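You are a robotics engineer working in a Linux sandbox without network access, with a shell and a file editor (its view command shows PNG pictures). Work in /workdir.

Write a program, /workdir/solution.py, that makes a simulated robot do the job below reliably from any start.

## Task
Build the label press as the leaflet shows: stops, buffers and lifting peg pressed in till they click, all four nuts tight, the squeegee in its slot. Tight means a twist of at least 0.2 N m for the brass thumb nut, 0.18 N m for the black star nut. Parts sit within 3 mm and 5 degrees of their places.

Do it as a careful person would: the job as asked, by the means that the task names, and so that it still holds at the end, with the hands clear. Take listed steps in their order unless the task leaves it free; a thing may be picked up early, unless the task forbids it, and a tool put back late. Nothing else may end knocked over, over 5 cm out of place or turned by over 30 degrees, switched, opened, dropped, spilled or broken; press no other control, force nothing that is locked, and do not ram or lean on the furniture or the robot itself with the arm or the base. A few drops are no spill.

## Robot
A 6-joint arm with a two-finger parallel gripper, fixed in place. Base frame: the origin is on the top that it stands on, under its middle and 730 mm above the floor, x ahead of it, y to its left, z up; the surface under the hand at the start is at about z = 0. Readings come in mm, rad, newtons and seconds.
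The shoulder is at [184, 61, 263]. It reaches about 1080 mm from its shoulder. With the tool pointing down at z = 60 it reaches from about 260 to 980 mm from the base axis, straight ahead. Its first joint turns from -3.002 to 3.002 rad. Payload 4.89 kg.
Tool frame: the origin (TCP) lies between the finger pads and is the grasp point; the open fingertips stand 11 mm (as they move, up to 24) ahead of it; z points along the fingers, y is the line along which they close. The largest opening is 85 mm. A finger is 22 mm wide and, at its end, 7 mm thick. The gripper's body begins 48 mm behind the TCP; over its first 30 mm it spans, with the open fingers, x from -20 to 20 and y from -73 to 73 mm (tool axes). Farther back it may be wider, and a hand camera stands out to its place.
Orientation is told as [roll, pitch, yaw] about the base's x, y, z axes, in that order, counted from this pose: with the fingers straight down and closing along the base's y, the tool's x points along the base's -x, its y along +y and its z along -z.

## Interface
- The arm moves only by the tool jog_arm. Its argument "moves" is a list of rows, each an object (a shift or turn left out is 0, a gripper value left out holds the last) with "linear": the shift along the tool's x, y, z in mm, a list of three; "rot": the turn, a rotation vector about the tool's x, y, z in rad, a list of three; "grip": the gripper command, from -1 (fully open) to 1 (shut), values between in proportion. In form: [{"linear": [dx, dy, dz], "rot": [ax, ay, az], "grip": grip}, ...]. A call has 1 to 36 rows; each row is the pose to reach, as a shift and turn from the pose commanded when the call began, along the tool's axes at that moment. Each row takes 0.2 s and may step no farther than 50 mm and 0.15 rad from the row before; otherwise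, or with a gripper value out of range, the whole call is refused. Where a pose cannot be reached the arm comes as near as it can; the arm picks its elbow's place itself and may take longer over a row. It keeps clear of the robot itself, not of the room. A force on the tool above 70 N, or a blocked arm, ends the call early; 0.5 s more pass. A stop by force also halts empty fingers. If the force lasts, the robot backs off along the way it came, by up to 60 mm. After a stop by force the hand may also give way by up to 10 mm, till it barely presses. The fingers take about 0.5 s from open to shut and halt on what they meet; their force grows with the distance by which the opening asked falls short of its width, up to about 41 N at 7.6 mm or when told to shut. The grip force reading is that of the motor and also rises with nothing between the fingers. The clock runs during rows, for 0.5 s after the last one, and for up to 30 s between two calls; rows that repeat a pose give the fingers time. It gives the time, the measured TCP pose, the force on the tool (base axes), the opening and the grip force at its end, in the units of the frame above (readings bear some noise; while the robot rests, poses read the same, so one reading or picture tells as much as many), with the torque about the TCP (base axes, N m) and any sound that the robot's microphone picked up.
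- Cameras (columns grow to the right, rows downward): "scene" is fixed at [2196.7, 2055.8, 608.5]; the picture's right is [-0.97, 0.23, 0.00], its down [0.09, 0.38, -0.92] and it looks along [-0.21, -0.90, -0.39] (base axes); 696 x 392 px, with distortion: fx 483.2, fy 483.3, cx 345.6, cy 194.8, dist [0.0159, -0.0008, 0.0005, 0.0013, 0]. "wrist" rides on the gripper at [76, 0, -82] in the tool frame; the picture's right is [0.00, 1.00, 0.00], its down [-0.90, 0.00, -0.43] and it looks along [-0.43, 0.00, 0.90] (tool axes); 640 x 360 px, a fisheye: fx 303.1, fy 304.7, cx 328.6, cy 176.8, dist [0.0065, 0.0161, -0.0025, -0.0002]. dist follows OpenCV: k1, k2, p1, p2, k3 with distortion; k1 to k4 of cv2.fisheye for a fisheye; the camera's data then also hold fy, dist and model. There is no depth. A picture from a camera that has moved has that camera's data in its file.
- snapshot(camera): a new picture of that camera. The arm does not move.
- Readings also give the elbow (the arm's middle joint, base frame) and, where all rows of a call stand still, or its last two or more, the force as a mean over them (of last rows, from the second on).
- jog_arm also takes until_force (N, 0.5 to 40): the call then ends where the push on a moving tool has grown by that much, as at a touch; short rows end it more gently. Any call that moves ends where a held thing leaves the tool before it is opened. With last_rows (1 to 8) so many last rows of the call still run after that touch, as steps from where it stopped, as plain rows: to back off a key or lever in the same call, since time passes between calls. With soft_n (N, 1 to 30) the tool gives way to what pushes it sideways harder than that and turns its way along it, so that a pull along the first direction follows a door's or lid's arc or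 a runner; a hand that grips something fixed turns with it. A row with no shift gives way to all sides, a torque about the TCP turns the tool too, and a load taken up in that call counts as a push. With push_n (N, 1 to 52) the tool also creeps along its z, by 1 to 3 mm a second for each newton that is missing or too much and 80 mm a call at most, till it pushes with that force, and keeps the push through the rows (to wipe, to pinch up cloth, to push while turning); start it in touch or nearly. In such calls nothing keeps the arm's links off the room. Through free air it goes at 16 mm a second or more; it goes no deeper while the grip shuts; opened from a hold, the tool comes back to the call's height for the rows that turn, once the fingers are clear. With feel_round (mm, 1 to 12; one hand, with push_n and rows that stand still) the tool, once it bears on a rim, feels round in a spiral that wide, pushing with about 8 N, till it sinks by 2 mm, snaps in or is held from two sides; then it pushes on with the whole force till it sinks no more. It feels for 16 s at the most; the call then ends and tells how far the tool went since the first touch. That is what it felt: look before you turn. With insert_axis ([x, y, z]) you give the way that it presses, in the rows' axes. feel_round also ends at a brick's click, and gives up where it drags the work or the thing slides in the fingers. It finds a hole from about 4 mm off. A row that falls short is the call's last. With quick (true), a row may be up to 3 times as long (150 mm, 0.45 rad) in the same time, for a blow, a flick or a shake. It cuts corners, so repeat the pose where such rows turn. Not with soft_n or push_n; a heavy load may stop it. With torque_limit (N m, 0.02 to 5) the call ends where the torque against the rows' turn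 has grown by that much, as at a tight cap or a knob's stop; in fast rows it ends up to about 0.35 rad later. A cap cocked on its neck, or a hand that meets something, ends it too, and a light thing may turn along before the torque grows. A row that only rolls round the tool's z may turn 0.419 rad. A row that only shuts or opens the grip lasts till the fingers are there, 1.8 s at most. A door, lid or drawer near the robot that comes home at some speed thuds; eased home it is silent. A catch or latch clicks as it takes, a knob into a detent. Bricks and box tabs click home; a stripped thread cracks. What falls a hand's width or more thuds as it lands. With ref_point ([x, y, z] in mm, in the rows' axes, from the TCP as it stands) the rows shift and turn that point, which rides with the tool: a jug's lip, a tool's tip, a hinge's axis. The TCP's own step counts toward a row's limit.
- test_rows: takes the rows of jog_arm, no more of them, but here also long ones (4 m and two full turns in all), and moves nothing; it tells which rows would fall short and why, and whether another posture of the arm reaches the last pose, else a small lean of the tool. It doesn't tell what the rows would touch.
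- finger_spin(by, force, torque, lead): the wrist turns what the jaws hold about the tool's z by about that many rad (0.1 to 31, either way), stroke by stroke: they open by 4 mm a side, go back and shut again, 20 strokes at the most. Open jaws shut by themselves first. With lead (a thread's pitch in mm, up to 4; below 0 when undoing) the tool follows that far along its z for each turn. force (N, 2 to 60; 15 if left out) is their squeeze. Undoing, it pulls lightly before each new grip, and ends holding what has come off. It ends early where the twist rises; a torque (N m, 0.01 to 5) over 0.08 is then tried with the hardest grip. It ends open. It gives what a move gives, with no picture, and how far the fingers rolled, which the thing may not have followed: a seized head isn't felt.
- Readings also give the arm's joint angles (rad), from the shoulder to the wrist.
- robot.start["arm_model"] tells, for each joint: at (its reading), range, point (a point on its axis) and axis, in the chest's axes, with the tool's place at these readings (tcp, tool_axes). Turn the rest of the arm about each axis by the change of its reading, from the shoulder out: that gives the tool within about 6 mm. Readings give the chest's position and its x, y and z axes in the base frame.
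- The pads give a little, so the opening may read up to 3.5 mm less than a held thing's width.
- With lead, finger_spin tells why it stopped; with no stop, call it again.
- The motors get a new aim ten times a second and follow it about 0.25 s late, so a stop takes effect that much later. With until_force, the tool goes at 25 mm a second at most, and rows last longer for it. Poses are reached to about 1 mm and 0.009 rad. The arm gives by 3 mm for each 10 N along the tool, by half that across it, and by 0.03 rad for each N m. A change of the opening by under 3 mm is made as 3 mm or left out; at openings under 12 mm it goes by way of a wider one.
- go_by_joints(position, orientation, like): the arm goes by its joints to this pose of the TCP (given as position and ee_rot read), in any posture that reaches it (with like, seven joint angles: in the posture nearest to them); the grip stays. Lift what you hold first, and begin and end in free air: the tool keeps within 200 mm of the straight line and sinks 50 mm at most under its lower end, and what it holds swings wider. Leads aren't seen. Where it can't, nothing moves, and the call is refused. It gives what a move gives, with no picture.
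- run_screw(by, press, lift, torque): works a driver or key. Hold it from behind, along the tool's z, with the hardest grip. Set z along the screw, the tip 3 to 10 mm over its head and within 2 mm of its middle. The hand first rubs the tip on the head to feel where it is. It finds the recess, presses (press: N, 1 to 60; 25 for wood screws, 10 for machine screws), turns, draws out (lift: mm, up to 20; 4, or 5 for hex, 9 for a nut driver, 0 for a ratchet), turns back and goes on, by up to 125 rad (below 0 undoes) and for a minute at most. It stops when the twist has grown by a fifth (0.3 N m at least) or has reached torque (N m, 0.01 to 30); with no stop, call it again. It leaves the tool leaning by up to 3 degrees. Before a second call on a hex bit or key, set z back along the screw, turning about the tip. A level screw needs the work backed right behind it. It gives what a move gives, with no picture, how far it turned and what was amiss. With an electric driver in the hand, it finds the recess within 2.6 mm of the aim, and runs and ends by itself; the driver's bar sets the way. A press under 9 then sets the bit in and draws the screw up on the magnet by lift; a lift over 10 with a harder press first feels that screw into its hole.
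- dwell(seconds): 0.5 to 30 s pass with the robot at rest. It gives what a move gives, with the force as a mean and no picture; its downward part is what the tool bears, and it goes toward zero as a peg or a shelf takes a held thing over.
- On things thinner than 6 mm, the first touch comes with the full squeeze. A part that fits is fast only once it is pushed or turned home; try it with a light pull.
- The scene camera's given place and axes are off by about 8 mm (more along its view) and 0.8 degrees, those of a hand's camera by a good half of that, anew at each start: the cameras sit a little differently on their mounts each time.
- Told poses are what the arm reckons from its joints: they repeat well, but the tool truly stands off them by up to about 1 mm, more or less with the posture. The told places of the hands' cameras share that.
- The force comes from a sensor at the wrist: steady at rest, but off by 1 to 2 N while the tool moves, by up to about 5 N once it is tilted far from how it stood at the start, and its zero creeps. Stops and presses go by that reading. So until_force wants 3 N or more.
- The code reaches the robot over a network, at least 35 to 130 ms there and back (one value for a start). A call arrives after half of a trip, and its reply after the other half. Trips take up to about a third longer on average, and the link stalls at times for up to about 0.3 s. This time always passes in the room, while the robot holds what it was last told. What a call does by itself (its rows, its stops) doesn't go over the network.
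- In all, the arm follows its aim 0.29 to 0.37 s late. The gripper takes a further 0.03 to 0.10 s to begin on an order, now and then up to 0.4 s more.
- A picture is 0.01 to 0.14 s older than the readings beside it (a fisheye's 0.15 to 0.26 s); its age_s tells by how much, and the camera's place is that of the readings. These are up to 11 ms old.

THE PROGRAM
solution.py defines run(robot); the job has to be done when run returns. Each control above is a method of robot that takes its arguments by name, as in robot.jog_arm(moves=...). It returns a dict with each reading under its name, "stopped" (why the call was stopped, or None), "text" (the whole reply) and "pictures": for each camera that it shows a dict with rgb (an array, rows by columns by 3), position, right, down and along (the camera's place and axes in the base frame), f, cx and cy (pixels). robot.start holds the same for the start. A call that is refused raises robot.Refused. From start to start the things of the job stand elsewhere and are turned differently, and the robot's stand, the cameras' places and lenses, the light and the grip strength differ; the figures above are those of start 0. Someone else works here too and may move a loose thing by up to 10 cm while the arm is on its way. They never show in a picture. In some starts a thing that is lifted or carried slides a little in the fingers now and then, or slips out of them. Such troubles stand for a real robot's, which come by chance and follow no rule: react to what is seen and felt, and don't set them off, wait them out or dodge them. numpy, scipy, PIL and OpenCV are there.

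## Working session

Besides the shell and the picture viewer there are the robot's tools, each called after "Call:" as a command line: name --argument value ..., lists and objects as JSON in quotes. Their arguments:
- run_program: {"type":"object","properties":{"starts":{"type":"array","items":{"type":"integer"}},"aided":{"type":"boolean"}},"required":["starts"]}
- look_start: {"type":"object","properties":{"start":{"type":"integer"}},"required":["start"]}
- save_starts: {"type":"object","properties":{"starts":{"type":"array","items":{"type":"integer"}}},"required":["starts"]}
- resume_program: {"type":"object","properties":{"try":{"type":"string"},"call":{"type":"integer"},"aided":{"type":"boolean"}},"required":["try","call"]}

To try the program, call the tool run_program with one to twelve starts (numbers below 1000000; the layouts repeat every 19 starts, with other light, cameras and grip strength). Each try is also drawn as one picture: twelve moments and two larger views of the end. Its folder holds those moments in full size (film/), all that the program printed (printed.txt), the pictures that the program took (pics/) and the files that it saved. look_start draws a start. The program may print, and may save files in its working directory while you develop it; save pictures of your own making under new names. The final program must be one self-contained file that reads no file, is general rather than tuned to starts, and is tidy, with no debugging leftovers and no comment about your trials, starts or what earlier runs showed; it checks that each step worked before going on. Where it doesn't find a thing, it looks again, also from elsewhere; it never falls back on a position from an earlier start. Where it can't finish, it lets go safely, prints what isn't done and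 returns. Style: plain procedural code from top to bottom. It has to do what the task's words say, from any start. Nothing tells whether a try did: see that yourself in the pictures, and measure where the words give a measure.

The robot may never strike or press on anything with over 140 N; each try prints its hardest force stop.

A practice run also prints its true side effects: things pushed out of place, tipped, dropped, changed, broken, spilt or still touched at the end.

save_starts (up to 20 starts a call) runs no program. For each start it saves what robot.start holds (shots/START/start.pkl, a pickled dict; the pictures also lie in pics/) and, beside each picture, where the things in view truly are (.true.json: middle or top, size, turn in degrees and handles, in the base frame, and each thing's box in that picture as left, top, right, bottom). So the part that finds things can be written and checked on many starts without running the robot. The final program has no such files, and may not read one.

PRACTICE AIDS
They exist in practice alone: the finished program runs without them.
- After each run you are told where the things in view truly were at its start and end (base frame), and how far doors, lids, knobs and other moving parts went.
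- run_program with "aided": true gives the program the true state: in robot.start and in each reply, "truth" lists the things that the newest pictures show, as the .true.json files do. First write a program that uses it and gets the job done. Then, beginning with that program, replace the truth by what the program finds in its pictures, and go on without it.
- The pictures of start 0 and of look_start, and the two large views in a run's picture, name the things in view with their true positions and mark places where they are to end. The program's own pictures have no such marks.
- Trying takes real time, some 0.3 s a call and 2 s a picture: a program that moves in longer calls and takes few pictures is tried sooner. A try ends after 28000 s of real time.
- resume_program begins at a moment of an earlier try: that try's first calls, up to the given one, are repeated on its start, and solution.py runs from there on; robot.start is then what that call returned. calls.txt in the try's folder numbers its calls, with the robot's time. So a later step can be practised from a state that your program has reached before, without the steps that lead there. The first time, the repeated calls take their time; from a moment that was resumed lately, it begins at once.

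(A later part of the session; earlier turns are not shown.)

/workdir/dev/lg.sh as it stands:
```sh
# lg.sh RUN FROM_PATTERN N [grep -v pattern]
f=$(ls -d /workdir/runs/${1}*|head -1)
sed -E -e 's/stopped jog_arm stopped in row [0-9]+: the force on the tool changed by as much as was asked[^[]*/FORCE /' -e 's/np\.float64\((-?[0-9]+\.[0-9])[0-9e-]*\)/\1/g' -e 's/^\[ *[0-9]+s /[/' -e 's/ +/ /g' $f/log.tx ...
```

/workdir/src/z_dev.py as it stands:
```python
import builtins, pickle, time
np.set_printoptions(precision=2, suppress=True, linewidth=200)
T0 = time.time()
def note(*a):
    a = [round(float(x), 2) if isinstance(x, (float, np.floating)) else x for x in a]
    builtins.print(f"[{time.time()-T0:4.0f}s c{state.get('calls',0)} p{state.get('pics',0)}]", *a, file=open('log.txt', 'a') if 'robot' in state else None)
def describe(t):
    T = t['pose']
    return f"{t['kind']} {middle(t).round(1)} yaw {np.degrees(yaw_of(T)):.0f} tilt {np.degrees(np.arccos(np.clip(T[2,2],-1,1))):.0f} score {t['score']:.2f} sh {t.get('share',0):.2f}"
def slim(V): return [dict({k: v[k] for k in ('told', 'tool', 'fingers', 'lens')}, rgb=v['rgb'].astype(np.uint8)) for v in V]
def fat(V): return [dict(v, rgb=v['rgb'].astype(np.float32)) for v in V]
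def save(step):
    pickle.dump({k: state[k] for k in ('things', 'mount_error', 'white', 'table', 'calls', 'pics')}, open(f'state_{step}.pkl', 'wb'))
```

```bash
cd /workdir; bash dev/lg.sh 025_start30 "STEP 5" 24 zzz; echo; bash dev/lg.sh 025_start22 "STEP 12" 140 "FORCE \|pick short\| gap "| cut -c1-170
```

```text
[c205 p48] STEP 5 ('shim', 'base', (-95, -101, 14.0))
[c205 p48] plan shim [ 417.1 -128.8 19.5] yaw -0 tilt 0 score 0.95 sh 0.97 ('goal', 2.0, 26.0, 1.5)
[c209 p49] measure shim [ 0.14 -0.05 -0.1 ] [-0.27 7.37 0.21] 0.86 0.91
[c211 p49] pick short -0.38 [-0.4, -0.3, 1.1]
[c212 p49] gap 26.0 26.0 [-0.2, -0.4, 1.1]
[c216 p50] refit base [-0.14 0.02 0.16] [ 1.11 -0.11 0.17] 0.87
[c216 p50] measure shim [0.4 0.02 0.02] [-0.91 -4.56 2.56] 0.87 0.87
[c218 p50] fit_in 0 (0, 0) left 1.06 depth 1.57 [0.3, 0.5, 1.5] [-0.03, 0.02, 0.03]
[c221 p51] refit base [ 0.12 0.06 -0.22] [-0.17 -0.48 -0.61] 0.74
[c221 p51] measure shim [ 0.16 -0. -2.09] [-3.65 -0.62 4.2 ] 0.87 0.88
[c221 p51] plan shim [ 347.2 -439.7 14.3] yaw 0 tilt 0 score 0.95 sh 0.97 None
[c226 p51] FORCE [347.6, -439.3, 42.8] [-0.6, -0.6, 1.4]
[c226 p51] nudge [-1. 0. 0.] [-0.6, -0.6, 1.4]
[c227 p51] FORCE [337.5, -440.2, 42.6] [-1.6, 0.2, 4.4]
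[c233 p53] search shim [ 332.22 -439.72] 80.47 []
[c241 p57] search shim [ 332.22 -439.72] 185.47 []
[c249 p61] search shim [ 320.81 -337.16] 175.47 ['shim [ 344.2 -439.9 16.5] yaw -0 tilt 0 score 0.84 sh 0.89']
[c249 p61] plan shim [417.3 -68.8 19.5] yaw -0 tilt 0 score 0.85 sh 0.88 None
[c253 p61] FORCE [417.8, -69.0, 45.8] [-0.8, 0.0, 1.7]
[c253 p61] nudge [1. 0. 0.] [-0.8, 0.0, 1.7]
[c254 p61] FORCE [422.1, -69.4, 45.8] [-0.7, 0.6, 3.4]
[c260 p63] search shim [432.26 -68.85] 80.47 ['shim [417.4 -68.8 19.5] yaw -0 tilt 0 score 0.88 sh 0.94']
[c260 p63] plan shim [417.4 -68.8 19.5] yaw -0 tilt 0 score 0.88 sh 0.94 None
[c264 p63] FORCE [417.7, -69.7, 45.8] [-0.2, -0.5, 1.2]

[c329 p73] STEP 12 ('thumb nut', 'base', (-117, -101, 41.8))
[c329 p73] plan thumb nut [ 489. -181.2 20. ] yaw -0 tilt 0 score 0.77 sh 0.88 ('goal', 0.5, 25.4, -0.0)
[c334 p74] measure thumb nut [ 0.32 0.44 -0.03] [ 2.6 1.22 -0.01] 0.68 0.82
[c338 p74] stopped jog_arm stopped in row 4: the held thing left the tool; the commanded pose is now the measured one [488.7, -180.2, 106.4] [0.1, -0.7, -0.5]
[c338 p74] MISHAP the hand was stopped as it rose
[c344 p76] refit base [-0.51 0.06 -0.55] [-1.54 1.08 0.23] 0.8
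[c348 p78] measure thumb nut [0.36 0.55 0.09] [0.77 8.46 0.03] 0.03 0.12
[c348 p78] search thumb nut [ 489. -180.64] 57.7 ['thumb nut [ 488.6 -182.3 20. ] yaw -0 tilt 0 score 0.85 sh 0.93']
[c348 p78] plan thumb nut [ 488.6 -182.3 20. ] yaw -0 tilt 0 score 0.85 sh 0.93 ('goal', 0.5, 25.4, -0.0)
[c352 p79] measure thumb nut [ 0.01 0.59 -0.01] [-1.01 2.31 -0. ] 0.68 0.85
[c359 p80] refit base [ 0.43 0.04 -0.1 ] [ 1.36 -1.39 2.56] 0.69
[c359 p80] measure thumb nut [ 0.01 0.37 -0. ] [ 0.51 1.14 -0.02] 0.84 0.87
[c361 p80] fit_in 0 (0, 0) left 7.26 depth 7.2 [2.1, -0.7, -1.9] [0.02, 0.09, -0.01]
[c362 p80] spin -2.8 time: 671.0
position: [615.7, -540.7, 76.1]
ee_rot: [-0.002, 0.007, 2.651]
contact_force: [0.0, 0.5, -0.6]
mean force: [0.0, 0.41, -0.57]
moment: [-0.05, 0.0, -0.02]
finger_gap: 38.4
grip_force: 0.0
j
[c363 p80] spin -5.2 time: 733.9
position: [615.7, -540.6, 73.7]
ee_rot: [0.0, 0.004, 2.658]
contact_force: [0.4, 0.3, -1.1]
mean force: [0.38, 0.22, -1.04]
moment: [-0.04, 0.06, -0.01]
finger_gap: 38.4
grip_force: 0.1
jo
[c364 p80] stopped finger_spin the twist at the wrist rose to the torque asked for [615.9, -541.1, 72.7] [0.1, -0.2, -1.0]
[c364 p80] spin -6.2 time: 767.4
position: [615.9, -541.1, 72.7]
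ee_rot: [0.011, 0.002, -0.955]
contact_force: [0.1, -0.2, -1.0]
mean force: [-0.03, -0.09, -0.91]
moment: [0.03, 0.01, -0.01]
finger_gap: 38.4
grip_force: 0
[c367 p81] refit base [-0.08 -0.87 0.27] [-0.37 0.76 -6.29] 0.74
[c367 p81] measure thumb nut [ 0.15 0.26 -1.09] [-3.88 5.32 -0.01] 0.69 0.75
[c367 p81] STEP 13 ('thumb nut', 'base', (-117, 101, 41.8))
[c367 p81] plan thumb nut [ 518. -246.1 20. ] yaw -0 tilt 0 score 0.73 sh 0.86 ('goal', 0.5, 25.4, -0.0)
[c371 p82] measure thumb nut [0.13 0.48 0.01] [-0.87 -3.45 0.01] 0.69 0.87
[c378 p83] refit base [ 0.44 0.51 -0.19] [-0.86 1.11 4.31] 0.71
[c378 p83] measure thumb nut [-0.04 0.1 -0. ] [0.43 1.09 0.01] 0.72 0.77
[c380 p83] fit_in 0 (0, 0) left 7.27 depth 7.2 [0.8, -0.3, -0.1] [-0.03, -0.02, -0.01]
[c381 p83] spin -4.0 time: 857.4
position: [413.9, -555.8, 74.3]
ee_rot: [0.003, -0.014, 2.531]
contact_force: [0.2, -0.8, 0.5]
mean force: [0.25, -0.66, 0.36]
moment: [0.12, 0.04, -0.01]
finger_gap: 38.4
grip_force: 0.1

[c382 p83] spin -7.6 time: 920.0
position: [413.7, -556.2, 70.7]
ee_rot: [-0.012, -0.012, 2.356]
contact_force: [0.5, -0.4, -0.3]
mean force: [0.35, -0.43, -0.47]
moment: [0.07, 0.08, -0.02]
finger_gap: 38.4
grip_force: 0
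[c383 p83] stopped finger_spin the twist at the wrist rose to the torque asked for [413.2, -555.8, 69.2] [-0.9, -0.5, -0.5]
[c383 p83] spin -9.1 time: 953.8
position: [413.2, -555.8, 69.2]
ee_rot: [-0.002, 0.016, -1.245]
contact_force: [-0.9, -0.5, -0.5]
mean force: [-0.85, -0.4, -0.38]
moment: [0.1, -0.13, -0.01]
finger_gap: 38.4
grip_force: 
[c386 p84] refit base [0.34 0.58 0.14] [ 0.4 -0.7 -4.69] 0.76
[c386 p84] measure thumb nut [ 0.04 0.06 -0.3 ] [-1.3 3.83 -0. ] 0.71 0.75
[c386 p84] STEP 14 ('screen', 'hinge bar', (115, 0, 8))
[c386 p84] plan screen [ 327. -864. 9.5] yaw -54 tilt 0 score 0.69 sh 0.92 ('goal', 3.9, 22.0, -0.0)
[c390 p85] measure screen [ 0.75 -0.43 0.21] [ 7.89 -1.14 0.07] 0.55 1.0
[c396 p86] refit base [ 0.11 -0.18 -0.01] [ 0.47 -0.31 -1.21] 0.7
[c396 p86] measure hinge bar [0. 0. 0.] [0. 0. 0.] 0.0 0.0
[c396 p86] measure screen [-0.67 0.34 -0.06] [-4.61 3.53 -2.96] 0.57 0.96
[c398 p86] fit_in 0 (0, 0) left 0.84 depth -0.0 [0.2, 0.0, 1.5] [-0.16, 0.07, -0.01]
[c401 p87] refit base [-0.22 0.15 0.02] [-0.4 0.68 1.91] 0.67
[c401 p87] measure screen [ 0.15 -0.19 0.86] [-2.63 0.63 -0.47] 0.59 0.99
[c401 p87] STEP 15 ('strip', 'hinge bar', (31, 0, 26))
[c401 p87] plan strip [ 593.2 -702. 19.8] yaw 169 tilt 5 score 0.74 sh 0.89 ('goal', 1.7, 20.0, 0.1)
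[c405 p88] measure strip [ 0.4 0.31 -0.05] [ 2.47 0.73 -1. ] 0.81 1.0
[c411 p89] refit base [-0.26 0.63 -0.24] [-0.52 -1.13 -2.31] 0.76
[c411 p89] measure hinge bar [ 0.09 -0.07 -0. ] [0.02 0.01 1.04] 0.53 0.68
[c411 p89] measure strip [-0.77 0.27 -0.01] [-0.58 -0.87 1.79] 0.92 0.98
[c413 p89] fit_in 0 (0, 0) left 1.19 depth 0.11 [-0.1, 0.3, 1.1] [0.06, -0.06, -0.01]
[c416 p90] refit base [0.09 0.06 0.15] [ 0.55 -0.23 0.24] 0.74
[c416 p90] measure strip [ 0.26 -0.55 1.94] [4.85 3.84 0.45] 0.55 0.73
[c416 p90] STEP 16 ('star nut', 'hinge bar', (31, -45, 34))
[c416 p90] plan star nut [499. -49. 20.] yaw 0 tilt 0 score 0.77 sh 0.84 ('goal', 0.5, 25.2, -0.0)
[c420 p91] measure star nut [-0.05 0.37 -0. ] [-0.8 1.37 0. ] 0.8 0.9
[c426 p92] refit base [ 0.62 -0.55 -0.14] [0.34 1.88 1.87] 0.68
[c426 p92] measure hinge bar [-0.38 -0.32 -0. ] [ 0.28 -0.16 -9.78] 0.53 0.83
[c426 p92] measure star nut [ 0.13 -0.07 -0. ] [ 0.64 1.6 -0.02] 0.59 0.83
[c428 p92] fit_in 0 (0, 0) left 6.45 depth 7.2 [-0.3, 0.5, -2.2] [0.13, -0.04, -0.01]
[c429 p92] spin -3.3 time: 1101.7
position: [555.6, -492.6, 86.1]
ee_rot: [0.0, 0.0, 2.684]
contact_force: [0.8, -0.5, -0.5]
mean force: [0.67, -0.53, -0.42]
moment: [0.07, 0.11, -0.03]
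finger_gap: 38.8
grip_force: 0.1
jo
[c430 p92] spin -6.2 time: 1165.7
position: [555.5, -491.8, 83.2]
ee_rot: [0.0, 0.002, 2.69]
contact_force: [0.1, -0.6, -0.5]
mean force: [-0.24, -1.25, -0.78]
moment: [0.1, 0.02, -0.03]
finger_gap: 38.8
grip_force: 0.1
j
[c431 p92] stopped finger_spin the twist at the wrist rose to the torque asked for [555.2, -492.0, 83.0] [0.7, -0.3, -0.5]
[c431 p92] spin -6.4 time: 1200.7
position: [555.2, -492.0, 83.0]
ee_rot: [-0.007, -0.007, -1.201]
contact_force: [0.7, -0.3, -0.5]
mean force: [0.53, -0.22, -0.57]
moment: [0.05, 0.11, -0.05]
finger_gap: 39.2
grip_force:
[c434 p93] refit base [-0.35 0.89 -0.13] [-0.68 0.26 3.77] 0.61
[c434 p93] measure star nut [ 0.2 -0.01 0.27] [ 0.48 9.39 -0.04] 0.75 0.89
[c434 p93] STEP 17 ('star nut', 'hinge bar', (31, 45, 34))
[c434 p93] plan star nut [ 499. -109. 20.] yaw 0 tilt 0 score 0.74 sh 0.79 ('goal', 0.5, 25.2, -0.0)
[c438 p94] measure star nut [ 0.18 0.23 -0.01] [ 1.77 1.53 -0.01] 0.77 0.86
[c444 p95] refit base [ 0.74 0.05 -0.32] [ 0.38 -1.88 3.95] 0.64
[c444 p95] measure hinge bar [ 0.25 -0.03 0. ] [ 0.06 0.01 -1.99] 0.27 0.75
[c444 p95] measure star nut [ 0.04 -0.23 0. ] [ 0.14 1.34 -0. ] 0.67 0.75
[c446 p95] fit_in 0 (0, 0) left 5.83 depth 7.2 [-0.8, -0.3, -1.2] [0.21, -0.11, -0.01]
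[c447 p95] spin -3.3 time: 1291.8
position: [465.2, -499.2, 85.0]
ee_rot: [-0.002, -0.006, 2.492]
```

```bash
cd /workdir && wc -l src/*.py && ls dev runs | head -80 && cat build.py
```

```text
  169 src/a_geo.py
  114 src/b_kinds.py
  167 src/c_eye.py
  252 src/d_find.py
   99 src/e_arm.py
   77 src/f_move.py
  132 src/g_world.py
  193 src/h_plan.py
  273 src/i_job.py
   13 src/z_dev.py
 1489 total
dev:
__pycache__
a.txt
b.txt
ba1.py
ba2.py
cal.pkl
cal0.npy
cal14.npy
cal_0.pkl
cal_1.pkl
cal_10.pkl
cal_11.pkl
cal_12.pkl
cal_13.pkl
cal_14.pkl
cal_15.pkl
cal_16.pkl
cal_17.pkl
cal_18.pkl
cal_2.pkl
cal_3.pkl
cal_4.pkl
cal_5.pkl
cal_6.pkl
cal_7.pkl
cal_8.pkl
cal_9.pkl
cam.py
col.pkl
d2.py
det_0.png
det_1.png
det_10.png
det_11.png
det_12.png
det_13.png
det_14.png
det_15.png
det_16.png
det_17.png
det_18.png
det_19.png
det_2.png
det_20.png
det_21.png
det_22.png
det_23.png
det_24.png
det_25.png
det_26.png
det_27.png
det_28.png
det_29.png
det_3.png
det_30.png
det_31.png
det_32.png
det_33.png
det_34.png
det_35.png
det_36.png
det_37.png
det_4.png
det_5.png
det_6.png
det_7.png
det_8.png
det_9.png
dv.py
e1.py
e2.py
e3.py
e4.py
e5.py
e6.py
e7.py
fx_19.pkl
fx_20.pkl
fx_21.pkl
"""python3 build.py [final] [tail.py]: joins src/*.py into solution.py"""
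import glob,re,sys
final='final' in sys.argv; out=[]
for f in sorted(glob.glob('/workdir/src/[a-y]_*.py'))+([] if final else ['/workdir/src/z_dev.py'])+[a for a in sys.argv[1:] if a.endswith('.py')]:
    L=[l for l in open(f).read().rstrip('\n').split('\n') if not re.match(r'from [a-z]_\w+ import \*',l) and not (final and l.endswith('# dev'))]
    out.append('\n'.join(L))
text='\n\n\n'.join(out)+'\n'
open('/workdir/dev/lib.py' if 'lib' in sys.argv else '/workdir/solution.py','w').write(text)
```

```bash
cd /workdir && cat src/a_geo.py src/b_kinds.py
```

```text
"""Build the label press with one arm, guided by the wrist camera and the force sensor.

Lengths are in mm, angles in rad, poses are 4 x 4 matrices in the robot's base frame. Things are found by their
colour and outline, measured by fitting their edges, and gripped in a way that leaves the hand and the arm clear
both where a part is taken and where it goes.
"""
import functools

import cv2
import numpy as np
from numpy.linalg import inv
from scipy.spatial.transform import Rotation

X, Y, Z = np.eye(3)
state = {'mount_error': np.eye(4), 'white': np.ones(3)}


# ---------------------------------------------------------------- poses

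def pose(position=(0, 0, 0), turn=(0, 0, 0)):
    """A pose from a position and a rotation vector."""
    T = np.eye(4)
    T[:3, :3] = cv2.Rodrigues(np.array(turn, float))[0]
    T[:3, 3] = position
    return T


def flat(x, y, z, yaw=0.0):
    return pose((x, y, z), (0, 0, yaw))


def shifted(T, shift):
    return pose(shift) @ T


def apply(T, points):
    return np.asarray(points, float) @ T[:3, :3].T + T[:3, 3]


def turn_of(T):
    return Rotation.from_matrix(T[:3, :3]).as_rotvec()


def yaw_of(T):
    return float(np.arctan2(T[1, 0], T[0, 0]))


def wrap(angle):
    return (angle + np.pi) % (2 * np.pi) - np.pi


def size(v):
    return np.linalg.norm(v, axis=-1)


def dot(a, b):
    return (a * b).sum(-1)


def unit(v):
    return v / (size(v)[..., None] + 1e-12)


def swing(a, b):
    """The shortest turn that takes the direction a to the direction b."""
    axis = np.cross(a, b)
    return unit(axis) * np.arctan2(size(axis), a @ b)


def grid(*axes):
    return np.stack(np.meshgrid(*axes, indexing='ij'), -1).reshape(-1, len(axes)).astype(float)


# ---------------------------------------------------------------- shapes: lists of (sort, pose, half sizes)

def box(x0, x1, y0, y1, z0, z1):
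    return 'box', pose(((x0 + x1) / 2, (y0 + y1) / 2, (z0 + z1) / 2)), np.abs([x1 - x0, y1 - y0, z1 - z0]) / 2


def rod(x, y, z0, z1, radius, sort='rod'):
    return sort, pose((x, y, (z0 + z1) / 2)), np.array([radius, radius, (z1 - z0) / 2])


def hole(x, y, z0, z1, radius):
    return rod(x, y, z0, z1, radius, 'hole')


def moved(shape, T):
    return [(sort, T @ place, half) for sort, place, half in shape]


def solids(shape):
    return [solid for solid in shape if solid[0] != 'hole']


def unpack(shape):
    sorts, places, halves = zip(*shape)
    places = np.array(places)
    return np.array(sorts) != 'box', places[:, None, :3, 3], places[:, :3, :3], np.array(halves)[:, None]


def distances(shape, points):
    """For each solid and point, their distance; it is below zero inside the solid."""
    if not solids(shape):
        return np.full((1, len(points)), 1e3)
    is_round, middles, axes, halves = unpack(solids(shape))
    p = np.abs((points - middles) @ axes)
    p[is_round, :, 0] = np.hypot(p[is_round, :, 0], p[is_round, :, 1])
    p[is_round, :, 1] = 0
    p -= halves
    return size(np.maximum(p, 0)) + np.minimum(p.max(-1), 0)


def near(shape, point, reach):
    """The solids of a shape that may come within reach of a point."""
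    return [solid for solid in solids(shape) if size(solid[1][:3, 3] - point) - size(solid[2]) < reach]


def blocked(shape, points, eye, grow=0.0):
    """For each solid and point, whether the solid lies between the point and the eye."""
    is_round, middles, axes, halves = unpack(shape)
    start, step = (points - middles) @ axes, (eye - points) @ axes + 1e-9
    a, b = (-halves - grow - start) / step, (halves + grow - start) / step
    enter, leave = np.minimum(a, b).max(-1), np.maximum(a, b).min(-1)
    p, q = start[is_round, :, :2], step[is_round, :, :2]
    qq, pq = (q * q).sum(-1), (p * q).sum(-1)
    root = np.sqrt(np.maximum(pq * pq - qq * ((p * p).sum(-1) - (halves[is_round, :, 0] + grow) ** 2), 0))
    enter[is_round] = np.maximum(enter[is_round], (-pq - root) / qq)
    leave[is_round] = np.minimum(leave[is_round], (-pq + root) / qq)
    return (enter < leave) & (leave > 0) & (enter < 1)


def hull(solid):
    """The corners of a box, or points round the two rims of a rod."""
    sort, place, half = solid
    if sort == 'box':
        return apply(place, grid((-1, 1), (-1, 1), (-1, 1)) * half)
    angle, end = grid(np.arange(16) * np.pi / 8, (-1, 1)).T
    return apply(place, np.c_[np.cos(angle), np.sin(angle), end] * half)


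def corners(shape):
    return np.concatenate([hull(solid) for solid in solids(shape)])


def skin(shape, pitch):
    """Points on the faces of a shape's boxes."""
    points = []
    for _, place, half in shape:
        cloud = grid(*(np.linspace(-1, 1, int(np.ceil(2 * h / pitch)) + 1) for h in half))
        points.append(apply(place, cloud[np.abs(cloud).max(1) == 1] * half))
    return np.concatenate(points)


def fingertip(gap):
    """How far the fingertips stand ahead of the TCP at an opening."""
    return float(np.interp(gap, [0, 17, 30, 43, 64, 85], [24.0, 24.1, 23.5, 21.9, 18.0, 11.0]))


def finger_shape(gap):
    """The two fingers in the tool's frame: first their ends, then the links behind them."""
    tip, h = fingertip(gap), gap / 2
    links = ((11, h, h + 7.5, 40, 0), (9, h + 4, h + 14, 60, 18), (14, h + 2, h + 27, 65, 34),
             (19, h - 8, h + 32, 70, 44))
    return [box(-half, half, side * inner, side * outer, tip - back, tip - front)
            for half, inner, outer, back, front in links for side in (-1, 1)]


HAND_BODY = [box(-21, 21, -73, 73, -80, -46), box(-39, 39, -45, 45, -145, -76), box(39, 96, -25, 25, -125, -68)]
from a_geo import *
# ---------------------------------------------------------------- the things of the job

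DECK = 14.0
PEG_HOLES = [(-28, -25), (-28, 25), (30, -53), (104, -60), (104, 60)]
RACK_HOLES = [(120, 44 * k - 110) for k in range(6)]
SIDES = (-1, 1)
LEAFLET_LEAN = pose(turn=(0, -0.465, 0))
TABLE = [box(-540, 210, -600, 600, -25, 0)]


def plate(thickness):
    return [box(-33, 33, -13, 13, 0, thickness)] + [hole(22 * k, 0, 0, thickness, 4.6) for k in SIDES]


def nut(radius, bore):
    return [rod(0, 0, 6, 16, radius), rod(0, 0, 0, 6, 7), hole(0, 0, 0, 16, bore)]


def trough(x0, x1, y0, y1, z0, z1, wall, end):
    return [box(x0, x1, y0, y0 + wall, z0, z1), box(x0, x1, y1 - wall, y1, z0, z1),
            box(x0, x0 + end, y0 + wall, y1 - wall, z0, z1), box(x1 - end, x1, y0 + wall, y1 - wall, z0, z1)]


SHAPES = {
    'base': [box(-135, 135, -125, 125, 2, DECK), box(-20, 75, -45, 45, DECK, 24)]
    + trough(14, 116, 98, 116, DECK, 28, 5.2, 4) + [hole(x, y, 4, DECK, 4.05) for x, y in PEG_HOLES]
    + [solid for k in SIDES for solid in (box(-68, -54, 55 * k, 75 * k, DECK, 18.5),
                                          rod(-117, 101 * k, DECK, 51.2, 3.8), rod(-73, 101 * k, DECK, 45, 3.5))],
    'fittings board': [box(-150, 150, -135, 135, 0, 9), box(105, 135, -130, 130, 9, 21),
                       box(-51, -43, -115, 115, 9, 17), box(-7, 1, -115, 115, 9, 17)]
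    + [hole(x, y, 9, 21, 4.6) for x, y in RACK_HOLES],
    'screen board': [box(-170, 170, -135, 135, 0, 9)] + trough(-131, -29, 96, 114, 9, 23, 5.2, 4)
    + [box(134, 166, 56 * k, 64 * k, 9, 17) for k in SIDES],
    'leaflet': moved([box(-3, 0, -210, 210, 0, 304)], LEAFLET_LEAN),
    'stop': [rod(0, 0, 0, 11, 7), rod(0, 0, -8.7, 0, 3.6)],
    'buffer': [rod(0, 0, 0, 12.7, 9), rod(0, 0, -8.7, 0, 3.7)],
    'lifting peg': [rod(0, 0, 12.5, 23.7, 11), rod(0, 0, 0, 12.5, 7.6), rod(0, 0, -9.5, 0, 3.8)],
    'shim': plate(5),
    'keeper': plate(8),
    'block': [box(4.5 * k, 33 * k, -13, 13, 0, 14.8) for k in SIDES] + [box(-4.5, 4.5, -13, 13, 0, 6)]
    + [hole(22 * k, 0, 0, 14.8, 4.6) for k in SIDES],
    'hinge bar': [box(-9.7, 9.7, -85, 85, 0, 19.7), box(9.7, 45, -85, 85, 0, 8)] + [rod(31, 45 * k, 8, 43.3, 3) for k in SIDES]
    + moved([rod(0, 10.3, -110.5, -85, 3.6), rod(0, 10.3, 85, 110.5, 3.6)], pose(turn=(np.pi / 2, 0, 0))),
    'thumb nut': nut(12.7, 4.1),
    'star nut': nut(12.6, 3.1),
    'screen': [box(-73, 73, -63, 63, 0, 1)] + trough(-95, 95, -85, 85, 0, 18, 22, 22)
    + [hole(-84, 45 * k, 0, 18, 3.6) for k in SIDES] + [hole(84, 0, 0, 18, 4.1)],
    'strip': [box(-10, 10, -75, 75, 0, 8)] + [hole(0, 45 * k, 0, 8, 3.55) for k in SIDES],
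    'squeegee': [box(-44.4, 44.4, -7.7, 7.7, 18.5, 57.4), box(-45, 45, -2.6, 2.6, 0, 18.5)],
}

# How many there are of each part, and its colour.
PARTS = {'stop': (3, 'red'), 'buffer': (2, 'dark'), 'shim': (2, 'blue'), 'block': (2, 'light'),
         'hinge bar': (1, 'light'), 'keeper': (2, 'light'), 'thumb nut': (2, 'yellow'), 'screen': (1, 'purple'),
         'strip': (1, 'orange'), 'star nut': (2, 'dark'), 'lifting peg': (1, 'yellow'), 'squeegee': (1, 'tan')}
PEGS = ('stop', 'buffer', 'lifting peg')
NUTS = ('thumb nut', 'star nut')
ROUND = PEGS + NUTS
PITCH = {'thumb nut': 1.25, 'star nut': 1.0}

# The things that show their colour only in part: the colour, where it shows, and what covers it.
MARKS = {'base': ('green', SHAPES['base'][:1], SHAPES['base'][1:6]),
         'fittings board': ('brown', SHAPES['fittings board'][:1], []),
         'screen board': ('brown', SHAPES['screen board'][:1], []),
         'screen': ('purple', SHAPES['screen'][:1], []),
         'squeegee': ('tan', SHAPES['squeegee'][:1], [])}

# The turns that take a part from upright to the other ways in which it can come to rest.
ON_END, ON_SIDE, UPSIDE_DOWN = (0, np.pi / 2, 0), (np.pi / 2, 0, 0), (np.pi, 0, 0)
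TUMBLES = {**{kind: (ON_END, UPSIDE_DOWN) for kind in ROUND}, 'block': (ON_SIDE, UPSIDE_DOWN),
           'keeper': (ON_SIDE,), 'strip': (ON_END,)}

# The steps in the leaflet's order: the part, the thing that it goes on, and its place on that thing.
STEPS = (
    [('stop', 'base', (x, y, DECK)) for x, y in PEG_HOLES[:3]]
    + [('buffer', 'base', (x, y, DECK)) for x, y in PEG_HOLES[3:]]
    + [('shim', 'base', (-95, 101 * k, DECK)) for k in SIDES]
    + [('block', 'base', (-95, 101 * k, 19)) for k in SIDES]
    + [('hinge bar', 'base', (-95, 0, 18.7))]
    + [('keeper', 'base', (-95, 101 * k, 33.8)) for k in SIDES]
    + [('thumb nut', 'base', (-117, 101 * k, 41.8)) for k in SIDES]
    + [('screen', 'hinge bar', (115, 0, 8)), ('strip', 'hinge bar', (31, 0, 26))]
    + [('star nut', 'hinge bar', (31, 45 * k, 34)) for k in SIDES]
    + [('lifting peg', 'screen', (84, 0, 18)), ('squeegee', 'base', (65, 107, DECK))]
)

# For each part: how high over its place it first meets the press, and from how high it may be left to slide home.
ENTRY = {'stop': (8.7, 5), 'buffer': (8.7, 5), 'lifting peg': (9.5, 5.5), 'shim': (37.2, 3), 'block': (32.2, 2),
         'hinge bar': (15, 0), 'keeper': (17.4, 2), 'thumb nut': (9.4, 0), 'screen': (35.3, 0), 'strip': (17.3, 1),
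         'star nut': (9.4, 0), 'squeegee': (14, 0)}


def bottom(kind, T):
    """The height of what a part rests on; a peg that stands upright rests on its shoulder."""
    return T[2, 3] if kind in PEGS and T[2, 2] > 0.9 else corners(moved(SHAPES[kind], T))[:, 2].min()


def rests(kind):
    """The poses in which a thing can rest on the level z = 0, the upright one first."""
    tumbled = [pose(turn=turn) for turn in TUMBLES.get(kind, ())]
    return [np.eye(4)] + [shifted(T, -bottom(kind, T) * Z) for T in tumbled]


def span_of(kind):
    return size(corners(SHAPES[kind])[:, :2]).max()


def middle(thing):
    return apply(thing['pose'], SHAPES[thing['kind']][0][1][:3, 3] * Z)


def shape_of(*things):
    return [solid for thing in things for solid in moved(SHAPES[thing['kind']], thing['pose'])]
```

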